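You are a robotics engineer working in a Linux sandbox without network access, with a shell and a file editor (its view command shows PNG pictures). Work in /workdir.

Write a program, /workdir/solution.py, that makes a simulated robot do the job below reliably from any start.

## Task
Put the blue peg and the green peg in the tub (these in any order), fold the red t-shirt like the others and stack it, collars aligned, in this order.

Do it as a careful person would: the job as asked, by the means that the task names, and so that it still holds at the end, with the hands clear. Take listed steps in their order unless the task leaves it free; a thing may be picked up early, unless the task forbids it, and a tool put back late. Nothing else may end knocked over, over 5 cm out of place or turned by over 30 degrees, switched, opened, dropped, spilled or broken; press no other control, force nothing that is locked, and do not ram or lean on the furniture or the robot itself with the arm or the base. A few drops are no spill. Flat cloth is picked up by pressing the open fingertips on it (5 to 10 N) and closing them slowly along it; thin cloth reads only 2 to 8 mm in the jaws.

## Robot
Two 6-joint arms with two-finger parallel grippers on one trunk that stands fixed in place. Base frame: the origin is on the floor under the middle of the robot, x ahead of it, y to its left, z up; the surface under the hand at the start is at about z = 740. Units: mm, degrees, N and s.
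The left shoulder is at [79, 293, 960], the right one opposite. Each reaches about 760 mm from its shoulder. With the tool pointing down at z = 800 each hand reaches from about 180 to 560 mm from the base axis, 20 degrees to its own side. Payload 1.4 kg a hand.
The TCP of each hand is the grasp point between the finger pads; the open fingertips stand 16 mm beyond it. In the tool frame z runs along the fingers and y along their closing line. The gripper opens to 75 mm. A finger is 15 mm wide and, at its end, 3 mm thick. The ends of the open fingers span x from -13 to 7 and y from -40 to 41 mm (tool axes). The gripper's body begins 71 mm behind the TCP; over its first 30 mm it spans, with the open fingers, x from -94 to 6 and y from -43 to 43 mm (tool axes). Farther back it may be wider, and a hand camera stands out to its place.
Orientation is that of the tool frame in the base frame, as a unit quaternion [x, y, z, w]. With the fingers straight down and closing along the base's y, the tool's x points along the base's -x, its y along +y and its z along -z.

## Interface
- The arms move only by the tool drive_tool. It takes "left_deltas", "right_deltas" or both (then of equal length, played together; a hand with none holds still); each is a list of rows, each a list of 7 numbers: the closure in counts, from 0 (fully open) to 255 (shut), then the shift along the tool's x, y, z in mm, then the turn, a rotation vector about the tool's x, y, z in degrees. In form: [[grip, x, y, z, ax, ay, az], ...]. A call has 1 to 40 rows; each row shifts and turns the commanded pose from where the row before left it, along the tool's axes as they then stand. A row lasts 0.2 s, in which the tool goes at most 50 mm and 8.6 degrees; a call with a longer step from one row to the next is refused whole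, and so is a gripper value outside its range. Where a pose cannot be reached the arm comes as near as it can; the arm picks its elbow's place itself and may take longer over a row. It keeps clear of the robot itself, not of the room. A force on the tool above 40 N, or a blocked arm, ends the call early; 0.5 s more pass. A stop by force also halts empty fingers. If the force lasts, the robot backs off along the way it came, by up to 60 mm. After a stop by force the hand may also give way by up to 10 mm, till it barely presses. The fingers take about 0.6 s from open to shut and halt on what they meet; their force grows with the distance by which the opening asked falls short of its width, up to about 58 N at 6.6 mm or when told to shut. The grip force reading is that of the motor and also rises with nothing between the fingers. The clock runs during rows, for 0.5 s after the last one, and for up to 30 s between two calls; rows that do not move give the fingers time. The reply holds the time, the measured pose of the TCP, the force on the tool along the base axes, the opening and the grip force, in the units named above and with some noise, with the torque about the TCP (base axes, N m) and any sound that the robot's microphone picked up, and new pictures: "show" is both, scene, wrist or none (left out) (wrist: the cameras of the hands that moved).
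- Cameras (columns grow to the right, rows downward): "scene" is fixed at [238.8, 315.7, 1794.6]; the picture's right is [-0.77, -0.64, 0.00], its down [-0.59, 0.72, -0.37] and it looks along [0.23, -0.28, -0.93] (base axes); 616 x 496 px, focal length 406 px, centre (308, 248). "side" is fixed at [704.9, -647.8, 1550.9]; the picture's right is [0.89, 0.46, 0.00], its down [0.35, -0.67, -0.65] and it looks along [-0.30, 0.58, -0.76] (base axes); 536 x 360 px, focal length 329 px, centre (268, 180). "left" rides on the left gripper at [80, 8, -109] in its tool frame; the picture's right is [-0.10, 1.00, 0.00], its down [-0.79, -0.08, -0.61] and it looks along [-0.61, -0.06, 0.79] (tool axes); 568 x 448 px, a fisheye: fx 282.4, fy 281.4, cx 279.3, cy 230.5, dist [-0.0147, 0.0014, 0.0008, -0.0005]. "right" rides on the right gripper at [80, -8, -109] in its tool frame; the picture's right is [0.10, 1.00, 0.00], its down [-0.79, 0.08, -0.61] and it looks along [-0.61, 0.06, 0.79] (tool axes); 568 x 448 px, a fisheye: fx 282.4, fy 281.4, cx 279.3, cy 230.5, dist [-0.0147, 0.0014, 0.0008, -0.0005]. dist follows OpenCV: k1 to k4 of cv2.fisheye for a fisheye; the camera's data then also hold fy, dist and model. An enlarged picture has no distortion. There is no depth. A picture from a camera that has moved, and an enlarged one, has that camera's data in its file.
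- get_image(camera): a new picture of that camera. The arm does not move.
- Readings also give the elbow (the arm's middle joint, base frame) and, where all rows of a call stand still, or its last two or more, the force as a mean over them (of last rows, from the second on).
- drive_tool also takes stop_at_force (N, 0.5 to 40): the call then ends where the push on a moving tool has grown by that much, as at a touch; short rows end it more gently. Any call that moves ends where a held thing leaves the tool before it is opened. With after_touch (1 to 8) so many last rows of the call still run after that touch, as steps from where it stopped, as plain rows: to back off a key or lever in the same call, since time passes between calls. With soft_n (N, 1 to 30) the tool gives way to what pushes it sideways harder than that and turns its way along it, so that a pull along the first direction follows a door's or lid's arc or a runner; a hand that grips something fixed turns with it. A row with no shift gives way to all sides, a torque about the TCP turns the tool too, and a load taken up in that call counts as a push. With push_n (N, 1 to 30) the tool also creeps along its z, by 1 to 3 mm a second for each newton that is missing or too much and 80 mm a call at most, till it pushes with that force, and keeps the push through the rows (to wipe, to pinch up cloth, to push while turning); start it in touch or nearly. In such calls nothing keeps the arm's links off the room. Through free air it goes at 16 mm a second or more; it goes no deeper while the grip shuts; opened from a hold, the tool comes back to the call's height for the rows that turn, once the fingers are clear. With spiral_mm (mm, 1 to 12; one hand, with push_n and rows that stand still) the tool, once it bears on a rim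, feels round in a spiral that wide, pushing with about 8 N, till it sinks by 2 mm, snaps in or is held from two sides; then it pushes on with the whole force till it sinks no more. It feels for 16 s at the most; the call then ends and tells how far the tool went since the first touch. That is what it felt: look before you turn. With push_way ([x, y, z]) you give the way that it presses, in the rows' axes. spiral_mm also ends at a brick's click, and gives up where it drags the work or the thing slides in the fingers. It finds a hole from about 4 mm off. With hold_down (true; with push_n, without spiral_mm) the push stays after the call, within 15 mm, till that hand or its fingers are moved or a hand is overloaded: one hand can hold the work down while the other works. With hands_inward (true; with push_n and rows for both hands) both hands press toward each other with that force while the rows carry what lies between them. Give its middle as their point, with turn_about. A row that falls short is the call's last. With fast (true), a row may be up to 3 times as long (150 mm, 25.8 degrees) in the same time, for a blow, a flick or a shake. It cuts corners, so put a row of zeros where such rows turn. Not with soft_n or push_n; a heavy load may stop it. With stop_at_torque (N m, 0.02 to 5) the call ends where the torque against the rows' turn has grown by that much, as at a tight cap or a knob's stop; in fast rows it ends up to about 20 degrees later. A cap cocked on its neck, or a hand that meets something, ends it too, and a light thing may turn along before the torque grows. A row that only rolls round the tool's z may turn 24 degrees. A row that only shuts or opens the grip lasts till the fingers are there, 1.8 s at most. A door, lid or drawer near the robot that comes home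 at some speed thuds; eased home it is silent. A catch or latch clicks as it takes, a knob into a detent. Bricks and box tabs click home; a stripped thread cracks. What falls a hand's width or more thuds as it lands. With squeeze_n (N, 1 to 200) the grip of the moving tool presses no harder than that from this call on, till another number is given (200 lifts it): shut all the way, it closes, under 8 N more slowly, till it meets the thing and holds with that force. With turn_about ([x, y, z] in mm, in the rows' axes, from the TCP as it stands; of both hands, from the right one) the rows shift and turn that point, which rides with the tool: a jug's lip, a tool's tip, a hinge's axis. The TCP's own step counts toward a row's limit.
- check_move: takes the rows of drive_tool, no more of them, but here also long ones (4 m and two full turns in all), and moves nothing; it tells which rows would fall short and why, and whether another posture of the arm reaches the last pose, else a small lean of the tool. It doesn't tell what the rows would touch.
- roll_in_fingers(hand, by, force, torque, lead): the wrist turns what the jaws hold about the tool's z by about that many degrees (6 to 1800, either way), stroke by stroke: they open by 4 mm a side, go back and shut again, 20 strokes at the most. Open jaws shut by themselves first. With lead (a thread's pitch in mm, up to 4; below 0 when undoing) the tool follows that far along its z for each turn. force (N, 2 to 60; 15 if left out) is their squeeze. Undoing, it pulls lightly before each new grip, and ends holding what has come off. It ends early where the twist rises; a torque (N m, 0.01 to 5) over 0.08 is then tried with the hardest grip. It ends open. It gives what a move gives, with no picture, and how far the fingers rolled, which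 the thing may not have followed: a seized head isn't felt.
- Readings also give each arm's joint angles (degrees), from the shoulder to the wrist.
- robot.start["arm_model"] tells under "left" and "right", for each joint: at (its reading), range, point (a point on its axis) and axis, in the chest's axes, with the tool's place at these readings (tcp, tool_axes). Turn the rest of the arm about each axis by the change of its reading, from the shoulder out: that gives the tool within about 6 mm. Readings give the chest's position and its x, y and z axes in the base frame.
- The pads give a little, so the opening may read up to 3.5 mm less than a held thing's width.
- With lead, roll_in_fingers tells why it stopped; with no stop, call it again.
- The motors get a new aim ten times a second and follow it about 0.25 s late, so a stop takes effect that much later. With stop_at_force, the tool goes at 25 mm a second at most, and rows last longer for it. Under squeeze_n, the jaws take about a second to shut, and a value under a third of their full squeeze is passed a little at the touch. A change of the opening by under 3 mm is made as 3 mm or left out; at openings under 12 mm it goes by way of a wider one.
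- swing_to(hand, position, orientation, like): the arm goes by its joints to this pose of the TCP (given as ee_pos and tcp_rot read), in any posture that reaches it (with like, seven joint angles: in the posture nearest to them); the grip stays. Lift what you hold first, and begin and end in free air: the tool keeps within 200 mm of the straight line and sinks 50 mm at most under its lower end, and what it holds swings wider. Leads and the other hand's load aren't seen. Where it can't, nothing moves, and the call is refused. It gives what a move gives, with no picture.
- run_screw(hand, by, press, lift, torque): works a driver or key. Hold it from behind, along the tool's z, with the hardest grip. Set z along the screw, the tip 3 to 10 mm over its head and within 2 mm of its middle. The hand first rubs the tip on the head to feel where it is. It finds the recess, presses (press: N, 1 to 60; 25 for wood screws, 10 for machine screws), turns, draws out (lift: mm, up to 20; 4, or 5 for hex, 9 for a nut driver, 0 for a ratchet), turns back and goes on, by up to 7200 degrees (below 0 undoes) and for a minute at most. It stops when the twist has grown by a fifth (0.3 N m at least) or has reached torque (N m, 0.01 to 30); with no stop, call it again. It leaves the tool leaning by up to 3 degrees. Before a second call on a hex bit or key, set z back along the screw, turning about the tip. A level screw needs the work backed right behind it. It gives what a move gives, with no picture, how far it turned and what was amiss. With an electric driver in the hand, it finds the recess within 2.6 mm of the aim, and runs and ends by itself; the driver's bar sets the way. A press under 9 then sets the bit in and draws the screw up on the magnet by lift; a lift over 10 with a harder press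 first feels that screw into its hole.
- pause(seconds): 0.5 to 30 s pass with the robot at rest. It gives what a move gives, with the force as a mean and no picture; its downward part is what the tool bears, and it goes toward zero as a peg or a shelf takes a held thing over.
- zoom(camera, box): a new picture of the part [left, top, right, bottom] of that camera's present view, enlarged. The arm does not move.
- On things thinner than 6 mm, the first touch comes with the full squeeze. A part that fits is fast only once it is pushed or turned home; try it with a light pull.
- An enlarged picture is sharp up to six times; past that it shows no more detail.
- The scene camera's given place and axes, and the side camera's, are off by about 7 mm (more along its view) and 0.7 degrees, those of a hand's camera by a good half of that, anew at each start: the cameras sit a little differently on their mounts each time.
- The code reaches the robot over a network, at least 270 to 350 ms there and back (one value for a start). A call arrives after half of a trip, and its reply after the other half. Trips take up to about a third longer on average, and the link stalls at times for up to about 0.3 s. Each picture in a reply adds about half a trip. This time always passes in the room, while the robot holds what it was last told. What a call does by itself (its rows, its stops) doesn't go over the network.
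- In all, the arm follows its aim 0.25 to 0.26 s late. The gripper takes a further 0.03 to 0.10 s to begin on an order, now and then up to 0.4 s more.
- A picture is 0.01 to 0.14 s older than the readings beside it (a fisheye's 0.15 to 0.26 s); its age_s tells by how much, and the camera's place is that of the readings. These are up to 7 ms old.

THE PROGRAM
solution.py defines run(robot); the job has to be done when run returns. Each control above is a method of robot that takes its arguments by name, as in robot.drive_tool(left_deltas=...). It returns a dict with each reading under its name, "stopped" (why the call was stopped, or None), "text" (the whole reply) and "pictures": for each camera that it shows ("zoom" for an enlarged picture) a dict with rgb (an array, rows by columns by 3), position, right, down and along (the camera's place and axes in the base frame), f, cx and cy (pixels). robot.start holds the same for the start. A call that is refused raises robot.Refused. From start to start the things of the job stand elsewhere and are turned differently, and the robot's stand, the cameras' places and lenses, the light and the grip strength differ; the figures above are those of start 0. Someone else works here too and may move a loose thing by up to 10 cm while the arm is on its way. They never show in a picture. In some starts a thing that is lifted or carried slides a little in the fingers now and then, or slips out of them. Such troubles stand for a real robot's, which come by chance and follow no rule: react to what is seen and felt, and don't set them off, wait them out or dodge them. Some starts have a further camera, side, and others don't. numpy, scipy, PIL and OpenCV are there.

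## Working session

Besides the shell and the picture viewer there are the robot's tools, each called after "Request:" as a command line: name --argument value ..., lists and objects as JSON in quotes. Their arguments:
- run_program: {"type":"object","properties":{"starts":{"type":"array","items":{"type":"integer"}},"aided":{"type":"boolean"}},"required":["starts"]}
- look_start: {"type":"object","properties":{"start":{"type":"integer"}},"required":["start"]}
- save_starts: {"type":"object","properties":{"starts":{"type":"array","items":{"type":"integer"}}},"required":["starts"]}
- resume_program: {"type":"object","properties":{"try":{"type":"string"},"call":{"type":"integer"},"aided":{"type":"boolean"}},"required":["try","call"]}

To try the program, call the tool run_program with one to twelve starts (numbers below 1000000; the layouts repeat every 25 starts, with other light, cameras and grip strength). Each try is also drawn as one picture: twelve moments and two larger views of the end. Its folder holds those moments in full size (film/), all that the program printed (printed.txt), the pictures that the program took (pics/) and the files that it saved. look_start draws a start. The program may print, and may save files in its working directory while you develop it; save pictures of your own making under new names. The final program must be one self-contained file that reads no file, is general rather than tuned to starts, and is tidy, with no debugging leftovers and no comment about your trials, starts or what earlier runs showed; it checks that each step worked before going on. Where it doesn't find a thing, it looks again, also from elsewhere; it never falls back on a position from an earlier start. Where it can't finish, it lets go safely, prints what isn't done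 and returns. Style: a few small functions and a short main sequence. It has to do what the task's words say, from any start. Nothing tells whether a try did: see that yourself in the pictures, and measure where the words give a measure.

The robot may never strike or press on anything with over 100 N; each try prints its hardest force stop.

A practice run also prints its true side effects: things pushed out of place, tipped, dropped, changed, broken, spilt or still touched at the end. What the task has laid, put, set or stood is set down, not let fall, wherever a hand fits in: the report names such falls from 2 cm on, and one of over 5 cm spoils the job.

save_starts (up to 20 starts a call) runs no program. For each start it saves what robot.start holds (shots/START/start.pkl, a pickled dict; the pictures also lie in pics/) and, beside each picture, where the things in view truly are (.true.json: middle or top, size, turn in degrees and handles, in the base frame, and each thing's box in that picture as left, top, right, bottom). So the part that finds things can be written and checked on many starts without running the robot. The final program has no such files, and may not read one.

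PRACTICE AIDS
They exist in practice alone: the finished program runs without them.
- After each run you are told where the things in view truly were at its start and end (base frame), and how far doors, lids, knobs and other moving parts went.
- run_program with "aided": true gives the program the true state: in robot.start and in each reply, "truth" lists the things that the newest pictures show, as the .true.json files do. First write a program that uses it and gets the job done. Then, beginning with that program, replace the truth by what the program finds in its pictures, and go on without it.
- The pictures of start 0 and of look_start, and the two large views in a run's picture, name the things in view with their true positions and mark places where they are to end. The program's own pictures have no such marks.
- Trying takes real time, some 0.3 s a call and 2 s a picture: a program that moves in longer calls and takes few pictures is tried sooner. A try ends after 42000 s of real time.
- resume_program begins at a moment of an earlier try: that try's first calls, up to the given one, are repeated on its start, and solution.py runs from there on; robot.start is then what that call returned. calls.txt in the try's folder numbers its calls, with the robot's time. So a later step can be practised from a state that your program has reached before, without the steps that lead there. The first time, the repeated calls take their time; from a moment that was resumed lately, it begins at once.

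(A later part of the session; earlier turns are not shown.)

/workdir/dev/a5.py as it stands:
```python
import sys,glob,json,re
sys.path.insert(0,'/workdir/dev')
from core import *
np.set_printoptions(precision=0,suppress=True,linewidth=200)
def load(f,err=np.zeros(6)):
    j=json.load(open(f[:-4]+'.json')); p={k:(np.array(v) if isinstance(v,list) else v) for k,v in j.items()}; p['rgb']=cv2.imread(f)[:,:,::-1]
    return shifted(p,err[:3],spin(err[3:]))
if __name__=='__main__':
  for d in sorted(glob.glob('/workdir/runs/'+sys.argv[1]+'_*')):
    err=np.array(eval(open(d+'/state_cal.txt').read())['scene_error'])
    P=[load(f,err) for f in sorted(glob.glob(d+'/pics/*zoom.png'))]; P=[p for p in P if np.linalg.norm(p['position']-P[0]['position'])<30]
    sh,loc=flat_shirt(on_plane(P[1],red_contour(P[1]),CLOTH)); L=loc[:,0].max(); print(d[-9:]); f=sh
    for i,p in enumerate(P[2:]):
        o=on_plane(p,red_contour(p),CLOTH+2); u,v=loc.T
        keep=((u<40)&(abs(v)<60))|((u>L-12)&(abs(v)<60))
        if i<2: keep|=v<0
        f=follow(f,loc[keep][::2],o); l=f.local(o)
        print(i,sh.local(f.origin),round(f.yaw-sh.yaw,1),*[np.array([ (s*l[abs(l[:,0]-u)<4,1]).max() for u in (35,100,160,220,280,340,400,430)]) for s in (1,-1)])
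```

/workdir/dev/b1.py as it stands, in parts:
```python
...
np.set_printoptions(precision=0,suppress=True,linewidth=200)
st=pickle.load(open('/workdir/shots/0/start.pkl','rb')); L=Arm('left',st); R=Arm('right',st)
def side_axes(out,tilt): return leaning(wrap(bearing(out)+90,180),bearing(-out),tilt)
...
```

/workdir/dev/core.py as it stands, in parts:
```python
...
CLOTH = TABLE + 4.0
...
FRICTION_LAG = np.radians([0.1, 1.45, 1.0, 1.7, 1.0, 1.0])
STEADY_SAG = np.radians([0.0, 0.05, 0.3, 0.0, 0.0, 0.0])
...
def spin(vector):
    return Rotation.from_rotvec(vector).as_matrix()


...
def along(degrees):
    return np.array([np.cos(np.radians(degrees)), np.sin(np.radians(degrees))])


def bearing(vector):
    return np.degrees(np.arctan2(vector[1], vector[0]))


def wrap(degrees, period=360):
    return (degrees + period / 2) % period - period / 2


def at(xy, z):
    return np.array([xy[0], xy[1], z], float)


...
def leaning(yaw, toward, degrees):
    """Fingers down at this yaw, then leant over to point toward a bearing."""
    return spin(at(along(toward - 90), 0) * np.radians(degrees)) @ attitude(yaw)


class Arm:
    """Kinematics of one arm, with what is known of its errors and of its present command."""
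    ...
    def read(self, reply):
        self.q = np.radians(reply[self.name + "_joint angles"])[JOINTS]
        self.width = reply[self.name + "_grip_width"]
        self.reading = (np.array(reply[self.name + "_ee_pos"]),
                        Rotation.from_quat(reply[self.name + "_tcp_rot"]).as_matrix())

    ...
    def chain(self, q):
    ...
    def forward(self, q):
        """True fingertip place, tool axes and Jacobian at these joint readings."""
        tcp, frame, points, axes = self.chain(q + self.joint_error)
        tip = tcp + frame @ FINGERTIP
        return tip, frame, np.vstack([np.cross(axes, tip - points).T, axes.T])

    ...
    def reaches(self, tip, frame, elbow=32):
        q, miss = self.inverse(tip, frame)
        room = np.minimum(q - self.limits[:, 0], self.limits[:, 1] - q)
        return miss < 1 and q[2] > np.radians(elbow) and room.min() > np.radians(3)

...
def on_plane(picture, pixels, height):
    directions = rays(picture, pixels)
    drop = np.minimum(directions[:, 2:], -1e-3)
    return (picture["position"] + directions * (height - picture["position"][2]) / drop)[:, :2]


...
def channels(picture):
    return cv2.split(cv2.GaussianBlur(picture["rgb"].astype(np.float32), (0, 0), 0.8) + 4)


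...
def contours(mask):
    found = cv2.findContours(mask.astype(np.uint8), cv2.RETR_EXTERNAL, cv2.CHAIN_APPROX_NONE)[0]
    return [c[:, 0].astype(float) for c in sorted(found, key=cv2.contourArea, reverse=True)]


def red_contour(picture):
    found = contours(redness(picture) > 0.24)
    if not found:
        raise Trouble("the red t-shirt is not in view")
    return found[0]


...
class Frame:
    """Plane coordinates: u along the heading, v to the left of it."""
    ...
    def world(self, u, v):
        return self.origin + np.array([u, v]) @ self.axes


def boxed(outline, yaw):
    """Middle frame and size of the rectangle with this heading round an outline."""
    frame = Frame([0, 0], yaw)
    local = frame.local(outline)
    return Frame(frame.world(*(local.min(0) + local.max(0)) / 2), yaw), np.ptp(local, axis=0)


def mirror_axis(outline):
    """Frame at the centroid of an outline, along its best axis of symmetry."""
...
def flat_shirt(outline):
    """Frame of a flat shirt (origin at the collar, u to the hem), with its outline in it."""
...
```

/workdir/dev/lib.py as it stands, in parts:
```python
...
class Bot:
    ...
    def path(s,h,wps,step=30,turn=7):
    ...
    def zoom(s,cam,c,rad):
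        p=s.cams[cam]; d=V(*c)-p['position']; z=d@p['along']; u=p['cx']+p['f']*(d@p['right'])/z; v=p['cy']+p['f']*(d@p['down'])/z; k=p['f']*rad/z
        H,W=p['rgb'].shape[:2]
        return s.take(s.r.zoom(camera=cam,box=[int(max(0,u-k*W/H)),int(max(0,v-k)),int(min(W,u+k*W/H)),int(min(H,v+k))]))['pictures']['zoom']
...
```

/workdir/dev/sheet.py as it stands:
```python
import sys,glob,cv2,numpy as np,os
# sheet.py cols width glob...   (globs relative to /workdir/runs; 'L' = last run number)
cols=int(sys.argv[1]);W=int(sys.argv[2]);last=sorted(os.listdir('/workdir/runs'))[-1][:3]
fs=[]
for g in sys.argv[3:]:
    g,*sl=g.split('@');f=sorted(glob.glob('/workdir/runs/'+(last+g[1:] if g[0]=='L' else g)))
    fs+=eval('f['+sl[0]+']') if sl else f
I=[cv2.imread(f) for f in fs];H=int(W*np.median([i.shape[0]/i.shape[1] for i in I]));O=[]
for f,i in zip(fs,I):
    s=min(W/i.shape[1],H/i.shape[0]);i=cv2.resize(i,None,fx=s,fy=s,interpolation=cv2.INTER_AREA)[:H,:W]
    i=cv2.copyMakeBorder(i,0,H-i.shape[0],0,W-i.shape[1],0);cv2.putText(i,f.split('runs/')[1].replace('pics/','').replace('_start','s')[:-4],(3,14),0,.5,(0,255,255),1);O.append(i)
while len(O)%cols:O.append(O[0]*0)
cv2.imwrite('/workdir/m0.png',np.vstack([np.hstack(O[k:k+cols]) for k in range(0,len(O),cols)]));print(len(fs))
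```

View /workdir/m0.png

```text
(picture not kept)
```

```bash
cd /workdir; cat > dev/b2.py <<'E'
import glob,numpy as np,sys,pickle
sys.path.insert(0,'/workdir/dev')
from core import *
np.set_printoptions(precision=2,suppress=True,linewidth=200)
st=pickle.load(open('/workdir/shots/0/start.pkl','rb')); A={'l':Arm('left',st),'r':Arm('right',st)}
D=[]
for k,f in enumerate(sorted(glob.glob('runs/01[4-9]_*/lag.txt'))):
    for l in open(f):
        t=l.split(); v=np.array(t[1:],float)
        if v[1]==0 and v[0]>775: D.append((k,t[0],v[2:8],v[8:14],v[14:20]))
print(len(D))
FL=np.degrees(FRICTION_LAG)
for j in range(6):
    print('joint',j)
    for a in 'lr':
        row=[]
        for k in sorted({d[0] for d in D}):
            S=[d for d in D if d[0]==k and d[1]==a and abs(d[3][j])>0.9*FL[j]]
            p=[d[4][j] for d in S if d[3][j]>0]; n=[d[4][j] for d in S if d[3][j]<0]
            row.append(f'{np.median(p):5.2f}/{np.median(n):5.2f}' if len(p)>1 and len(n)>1 else '     -     ')
        print(a,*row)
import matplotlib; matplotlib.use('Agg'); import matplotlib.pyplot as plt
fig,ax=plt.subplots(2,6,figsize=(19,8))
for i,a in enumerate('lr'):
  S=[d for d in D if d[1]==a]; reach=np.array([np.linalg.norm(A[a].chain(np.radians(d[2]))[2][4][:2]-A[a].base) for d in S])
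  for j in range(6): ax[i,j].scatter(reach,[d[4][j] for d in S],c=[d[3][j] for d in S],s=8,cmap='coolwarm'); ax[i,j].set_title(a+str(j)); ax[i,j].set_ylim(-4,4); ax[i,j].grid()
plt.tight_layout(); plt.savefig('m0.png',dpi=90)
E
python3 dev/b2.py
```

```text
439
joint 0
l -0.06/-0.24  0.28/-0.45  0.28/-0.53  0.19/-0.16  0.22/-0.47  0.13/-0.41  0.16/-0.51  0.15/-0.57 -0.19/-0.12  0.11/-0.46      -           -     
r  0.30/-0.48  0.35/-0.49  0.19/-0.43  0.23/-0.29  0.31/-0.34  0.33/-0.39  0.23/-0.49  0.24/-0.28  0.30/-0.26  0.20/-0.22      -       0.41/-0.51
joint 1
l  1.45/-1.89  1.39/-1.75  1.50/-1.77  1.38/-2.11  1.43/-1.71  1.60/-1.86  1.61/-1.89  1.23/-2.05  1.46/-2.12  1.45/-1.55      -       2.33/-2.05
r  1.72/-1.87  1.80/-1.99  2.15/-1.98  1.29/-2.16  1.54/-2.01  1.99/-1.93  1.08/-1.98  1.56/-1.71  1.88/-1.77  1.40/-1.67      -       2.02/-1.73
joint 2
l  1.01/-1.43  0.88/-1.15  0.40/-1.28  0.97/-1.04  0.88/-1.28  1.06/-2.03  0.87/-1.40  0.76/-1.19  1.37/-1.18 -0.07/-1.48      -       1.17/-1.55
r  1.18/-1.13  0.96/-1.13  1.18/-1.35  1.11/-1.32  0.78/-1.25  0.80/-1.29  0.88/-0.80  0.69/-0.94  0.77/-0.98  0.85/-1.02      -           -     
joint 3
l  1.29/-1.17  1.10/-0.90  1.42/-0.51  1.50/-1.02  1.73/-1.31  1.65/-1.07  1.29/-1.15  1.20/-0.92  1.20/-1.04  1.51/-0.75      -       2.42/-1.58
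r  1.73/-0.91  1.95/-1.16  1.33/-0.81  1.20/-1.39  1.42/-0.79  1.65/-1.68  0.99/-1.06  1.32/-1.39  2.05/-1.29  1.26/-1.06      -       2.09/-2.50
joint 4
l  0.80/-0.78  0.90/-0.84  0.71/-0.68  1.03/-0.75      -       1.04/-0.89      -           -       1.00/-0.79  0.90/-0.86      -       1.57/-0.88
r  0.86/-0.87  1.17/-1.07  0.90/ 4.75      -           -       0.88/-0.78  0.83/-1.02  1.04/-0.84  0.91/-1.59  0.55/-0.89      -           -     
joint 5
l  1.28/-0.84  0.85/-0.80  0.76/-0.91  1.02/-1.23  0.99/-1.07  1.00/-1.08  1.03/-1.26  0.86/-0.89  0.98/-0.88  0.93/-0.85      -       1.17/-39.63
r  2.14/-0.86  1.72/-0.93  0.92/-1.97  0.91/-1.20  0.71/-0.71  0.90/-0.99  1.00/-1.03  0.74/-0.90  1.01/-2.09  0.99/-0.90      -       0.83/-1.15Traceback (most recent call last):
  File "/workdir/dev/b2.py", line 22, in <module>
    import matplotlib; matplotlib.use('Agg'); import matplotlib.pyplot as plt
    ^^^^^^^^^^^^^^^^^
ModuleNotFoundError: No module named 'matplotlib'
```

```bash
cd /workdir; sed -i '/^import matplotlib/,$d' dev/b2.py; cat >> dev/b2.py <<'E'
reach=np.array([np.linalg.norm(A[d[1]].chain(np.radians(d[2]))[2][4][:2]-A[d[1]].base) for d in D])
im=np.full((800,1800,3),255,np.uint8)
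for j in range(6):
    x0,y0=(j%3)*600,(j//3)*400
    for y in range(-4,5): cv2.line(im,(x0,y0+200-y*48),(x0+590,y0+200-y*48),(0,0,0) if y==0 else (200,200,200))
    for x in range(200,700,100): cv2.line(im,(x0+x-150,y0),(x0+x-150,y0+395),(200,200,200)); cv2.putText(im,str(x),(x0+x-150,y0+390),0,.4,(0,0,0))
    for d,r in zip(D,reach):
        s=np.clip(d[3][j]/FL[j],-1,1); c=(0,0,255) if s>.9 else (255,0,0) if s<-.9 else (0,180,0)
        cv2.circle(im,(int(x0+r-150),int(y0+200-np.clip(d[4][j],-4,4)*48)),2,c,-1)
cv2.imwrite('m0.png',im)
E
python3 dev/b2.py >/dev/null
```

```text
(no output)
```

View /workdir/m0.png

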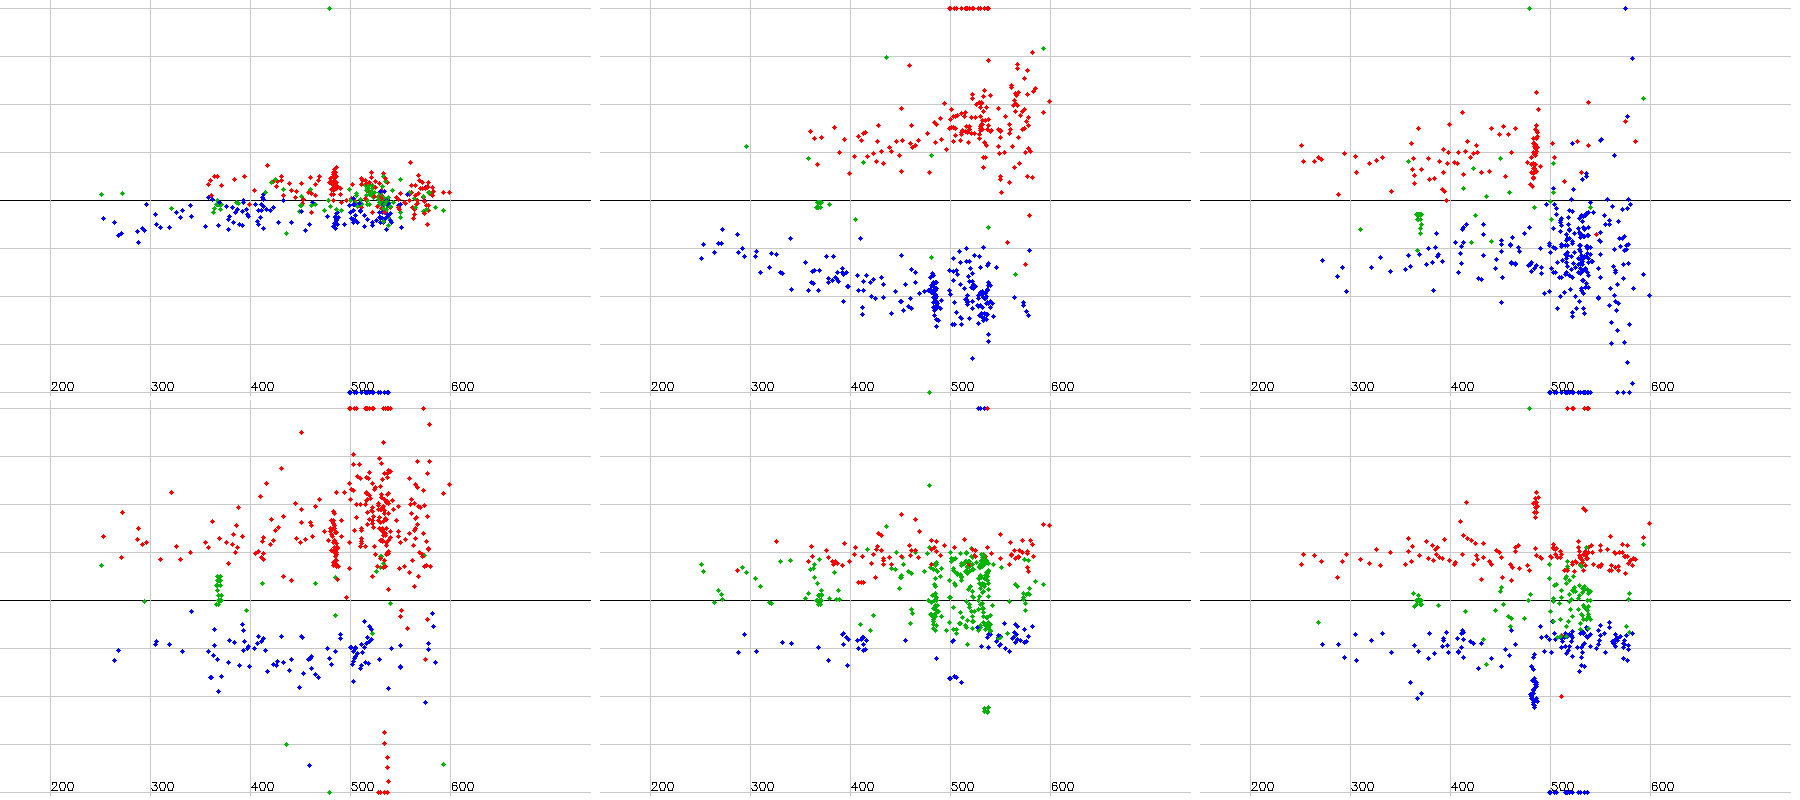

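```bash
cd /workdir; sed -i '/^im=np.full/,$d' dev/b2.py; cat >> dev/b2.py <<'E'
J=np.array([A[d[1]].forward(np.radians(d[2]))[2] for d in D]); J[:,3:]*=60
S=np.array([np.clip(d[3]/FL,-1,1) for d in D]); Y=np.array([d[4] for d in D]); r=(reach-450)/100
ok=np.abs(Y).max(1)<8
def err(pred): return np.einsum('nij,nj->ni',J,np.radians(pred-Y))[ok]
def rep(n,e): print(n,'rms',np.sqrt((e**2).mean(0)),'p95',np.percentile(abs(e),95,axis=0))
rep('old',err(S*FL-np.degrees(STEADY_SAG)))
def model(x):
    a,c=x[:6],x[6:12]; b=np.zeros(6); b[1:3]=x[12:14]; d=np.zeros(6); d[1:3]=x[14:16]
    return S*(a+b*r[:,None])+c+d*r[:,None]
x=least_squares(lambda x: np.r_[err(model(x)).ravel(),x[6:]*3],np.r_[FL,np.zeros(10)],loss='soft_l1',f_scale=2).x
print(x); rep('new',err(model(x)))
E
python3 dev/b2.py | tail -4; cat dev/kin.py | head -40
```

```text
r  2.14/-0.86  1.72/-0.93  0.92/-1.97  0.91/-1.20  0.71/-0.71  0.90/-0.99  1.00/-1.03  0.74/-0.90  1.01/-2.09  0.99/-0.90      -       0.83/-1.15
old rms [2.96 2.55 4.54 0.56 0.67 0.54] p95 [5.98 5.06 6.82 1.17 1.28 1.32]
[ 0.2   1.48  0.89  1.23  0.76  1.1  -0.06 -0.39  0.04 -0.04  0.08 -0.04  0.28 -0.09 -0.11  0.15]
new rms [2.85 2.01 4.21 0.49 0.64 0.49] p95 [6.65 3.92 6.68 1.1  1.61 1.13]
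import numpy as np
from scipy.spatial.transform import Rotation as Rot
J=[0,1,3,4,5,6]
class Model:
    def __init__(s,m,chest):
        s.at=np.radians(np.array(m['at'])[J]); s.rng=np.radians(np.array(m['range'])[J])
        s.pt=np.array(m['point'])[J]+chest; s.ax=np.array(m['axis'])[J]; s.ax/=np.linalg.norm(s.ax,axis=1)[:,None]
        s.tcp=np.array(m['tcp'])+chest; s.R0=Rot.from_matrix(np.array(m['tool_axes']).T).as_matrix()
    def fk(s,q):
        R=np.eye(3);t=np.zeros(3);P=[];A=[]
        for p,a,d in zip(s.pt,s.ax,q-s.at):
            P.append(R@p+t);A.append(R@a)
            K=np.array([[0,-a[2],a[1]],[a[2],0,-a[0]],[-a[1],a[0],0]])
            r=np.eye(3)+np.sin(d)*K+(1-np.cos(d))*K@K
            t=t+R@(p-r@p);R=R@r
        return R@s.tcp+t,R@s.R0,np.array(P),np.array(A)
    def ik(s,p,R,q0=None,it=60):
        q=(s.at if q0 is None else q0).copy()
        for i in range(it):
            x,r,P,A=s.fk(q)
            e=np.r_[p-x,200*Rot.from_matrix(R@r.T).as_rotvec()]
            if np.abs(e).max()<0.05:break
            Jm=np.vstack([np.cross(A,x-P).T,200*A.T])
            dq=np.linalg.solve(Jm.T@Jm+100*np.eye(6),Jm.T@e)
            dq*=min(1,0.4/np.abs(dq).max())
            q=np.clip(q+dq,s.rng[:,0],s.rng[:,1])
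        return q,np.linalg.norm(e)
DOWN=np.diag([-1.,1,-1])
def orient(yaw,tilt=0,tdir=0):
    # yaw: turn about vertical; the fingers lean by tilt towards heading tdir
    ax=np.array([np.sin(np.radians(tdir)),-np.cos(np.radians(tdir)),0])
    return Rot.from_rotvec(ax*np.radians(tilt)).as_matrix()@Rot.from_euler('z',yaw,degrees=True).as_matrix()@DOWN
```

```bash
cd /workdir/dev; cat > b1.py <<'E'
import pickle,sys,json
from core import *
np.set_printoptions(precision=0,suppress=True,linewidth=200)
st=pickle.load(open('/workdir/shots/0/start.pkl','rb')); L=Arm('left',st); R=Arm('right',st)
print(np.degrees(L.limits))
def side_axes(out,tilt,roll=0): return leaning(wrap(bearing(out)+90,180),bearing(-out),tilt)@spin([0,0,np.radians(roll)])
piles={6:(347,-464,-20),9:(311,-453,-2),12:(290,-488,23),8:(291,-449,12),'x':(350,-490,0)}
for i,(x,y,yaw) in piles.items():
    P=Frame([x,y],yaw)
    for tilt in (60,70,80,88):
      s=f'{i} {tilt} '
      for splay in (-30,-20,-10,0,10,20,30,40):
        fr=side_axes(along(yaw+90+splay),tilt)
        us=[u for u in range(-40,120,5) if all(L.reaches(at(P.world(u,v),z),fr,elbow=21) for v,z in ((64,795),(52,880))) and (at(P.world(u,64),795)+fr@[80,0,-125])[0]>=194]
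        s+=f'{us[0]:4d}..{us[-1]:3d}' if us else '     -   '
      print(s)
for i in range(13):
    T={t['name']:t for f in ('scene',) for t in json.load(open(f'/workdir/shots/{i}/pics/000_{f}.true.json'))['things']}
    c=np.array(T['red t-shirt']['own_corners'])[:2,:2]
    print(i,'hem',c.mean(0),[ (T[k]['centre'][:2],T[k]['yaw']) for k in ('blue peg','green peg') if k in T],T['peg tub']['top'][:2] if 'peg tub' in T else '',T['peg tub']['yaw'] if 'peg tub' in T else '')
E
python3 b1.py
```

```text
[[-148.  173.]
 [ -88.  118.]
 [   2.  175.]
 [ -88.   88.]
 [   2.  178.]
 [-118.  118.]]
6 60      -        -        -        -        -        -        -    -40..-40
6 70      -        -        -        -        -        -    -40..-30 -40..-10
6 80      -        -        -        -        -        -    -40..-25 -40.. -5
6 88      -        -        -        -        -        -    -40..-30 -40..-10
9 60      -        -        -        -    -20..-20  -5.. 10   5.. 30  15.. 35
9 70      -        -        -    -40..-20 -20.. 20  -5.. 55  10.. 75  20.. 85
9 80      -        -        -    -40.. -5 -20.. 35  -5.. 65  10.. 90  20..100
9 88      -        -        -    -40..-15 -20.. 25   0.. 55  15.. 75  25.. 85
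12 60      -        -        -        -        -        -        -        -   
12 70      -        -     40.. 75  55..115  70..115  75..115  80..115     -   
12 80      -        -     40..115  60..115  70..115  80..115  85..115  85..115
12 88      -        -     40..100  60..115  70..115  80..115  85..115     -   
8 60      -        -        -     20.. 55  35..105  45..115  50..115  55..115
8 70      -    -20..-20   5.. 60  20..115  40..115  50..115  60..115  60..115
8 80      -    -20.. 15   5.. 85  25..115  40..115  55..115  60..115  65..115
8 88      -    -20..-10   5.. 65  25..115  40..115  55..115  65..115  70..115
x 60      -        -        -        -        -        -        -        -   
x 70      -        -        -        -        -        -        -        -   
x 80      -        -        -        -        -    -35..-30 -25..-15 -15..-15
x 88      -        -        -        -        -        -        -        -   
0 hem [676.  12.] [([430.0, 394.0], -41.0), ([560.0, 404.0], -52.0)] [601.0, -387.0] -83.0
1 hem [632. -20.] [([649.0, 306.0], 142.0), ([241.0, 252.0], -48.0)] [574.0, -357.0] -56.0
2 hem [622.  19.] [([598.0, 302.0], 85.0), ([237.0, 354.0], -130.0)] [533.0, -441.0] -75.0
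3 hem [671.  -8.] [([470.0, 269.0], -137.0), ([444.0, 348.0], 159.0)] [647.0, -342.0] -73.0
4 hem [638. 117.] [([359.0, 389.0], 166.0), ([628.0, 434.0], 84.0)] [543.0, -225.0] -98.0
5 hem [630. 119.] [([537.0, 463.0], 66.0), ([317.0, 401.0], 105.0)] [570.0, -248.0] -79.0
6 hem [707.  26.] [([425.0, 323.0], -173.0), ([512.0, 251.0], 17.0)] [632.0, -323.0] -61.0
7 hem [632.  64.] [([377.0, 379.0], -91.0), ([468.0, 396.0], 31.0)] [577.0, -380.0] -115.0
8 hem [657.  10.] [([493.0, 428.0], 6.0), ([461.0, 305.0], -68.0)] [552.0, -446.0] -110.0
9 hem [678.   8.] [([570.0, 273.0], -163.0), ([419.0, 371.0], 84.0)] [615.0, -415.0] -60.0
10 hem [682.  38.] [([411.0, 264.0], 144.0), ([559.0, 330.0], 132.0)] [611.0, -296.0] -98.0
11 hem [704.  48.] [([496.0, 265.0], 33.0), ([516.0, 401.0], 175.0)] [700.0, -394.0] -102.0
12 hem [618. -71.] [([476.0, 258.0], -121.0), ([372.0, 262.0], 29.0)] [635.0, -388.0] -109.0
```

```bash
cd /workdir; cat > dev/b3.py <<'E'
import sys,glob,json
sys.path.insert(0,'/workdir/dev')
from a5 import *
np.set_printoptions(precision=1,suppress=True,linewidth=200)
def yellowness(picture):
    r, g, b = channels(picture)
    return (np.minimum(r, 1.3 * g) - b) / (r + b)
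for d in sorted(glob.glob('runs/014_*'),key=lambda s:int(s.split('start')[1])):
    n=int(d.split('start')[1]); err=np.array(eval(open(d+'/state_cal.txt').read())['scene_error'])
    T={t['name']:t for t in json.load(open(f'shots/{n}/pics/000_scene.true.json'))['things']}
    P=[load(f,err) for f in sorted(glob.glob(d+'/pics/*zoom.png'))]
    sh,loc=flat_shirt(on_plane(P[1],red_contour(P[1]),CLOTH)); c=np.array(T['red t-shirt']['own_corners'])[:2,:2].mean(0)
    off=sh.world(np.median(loc[(loc[:,0]>420)&(abs(loc[:,1])<100),0]),0)-c
    y=T.get('folded yellow t-shirt'); t=np.array(y['centre'][:2])
    p=P[1]; p=load(d+'/pics/000_scene.png',err)
    Z=[p for p in P if np.linalg.norm(p['position']-P[0]['position'])<30]
    best=max(Z[1:],key=lambda p:(yellowness(p)>0.28).sum()); o=on_plane(best,contours(yellowness(best)>0.28)[0],774); f=mirror_axis(o); f,size=boxed(o,y['yaw']+90)
    print(n,'hemoff',off,'scene',f.origin-t,size,'yaw',y['yaw']+90,[l.split('PILE')[1].strip() for l in open(d+'/log.txt') if 'PILE' in l],t)
E
python3 dev/b3.py; python3 dev/sheet.py 5 380 '014_start*/o1.png'
```

```text
1 hemoff [-10.1  -0.8] scene [-654.   543.2] [389.3 423. ] yaw -1.0 [] [ 276. -421.]
2 hemoff [ 1.5 -6.4] scene [-3.3 -4. ] [221.8 184.2] yaw 3.0 ['[ 286.  -394.8] 3.7 [220.6 180. ]', '[ 288.2 -396.3] 3.5 [220.1 180.9]'] [ 298. -392.]
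3 hemoff [1.2 0.5] scene [-2.5 -0.6] [217.1 182.1] yaw 20.0 [] [ 355. -392.]
4 hemoff [-12.2  -2.3] scene [-14.7   1.6] [218.8 182.8] yaw 10.0 ['[ 267.9 -349.5] 9.9 [220.5 180.4]', '[ 270.5 -351.5] 10.5 [220.3 179.7]'] [ 289. -352.]
5 hemoff [-3.7  8.8] scene [-6.9  2.5] [255.  190.9] yaw -2.0 ['[ 263.8 -325.7] 0.5 [243.9 180.7]', '[ 274.4 -326.2] 0.9 [222.9 180.5]'] [ 272. -333.]
4Traceback (most recent call last):
  File "/workdir/dev/b3.py", line 14, in <module>
    y=T.get('folded yellow t-shirt'); t=np.array(y['centre'][:2])
                                                 ~^^^^^^^^^^
TypeError: 'NoneType' object is not subscriptable
```

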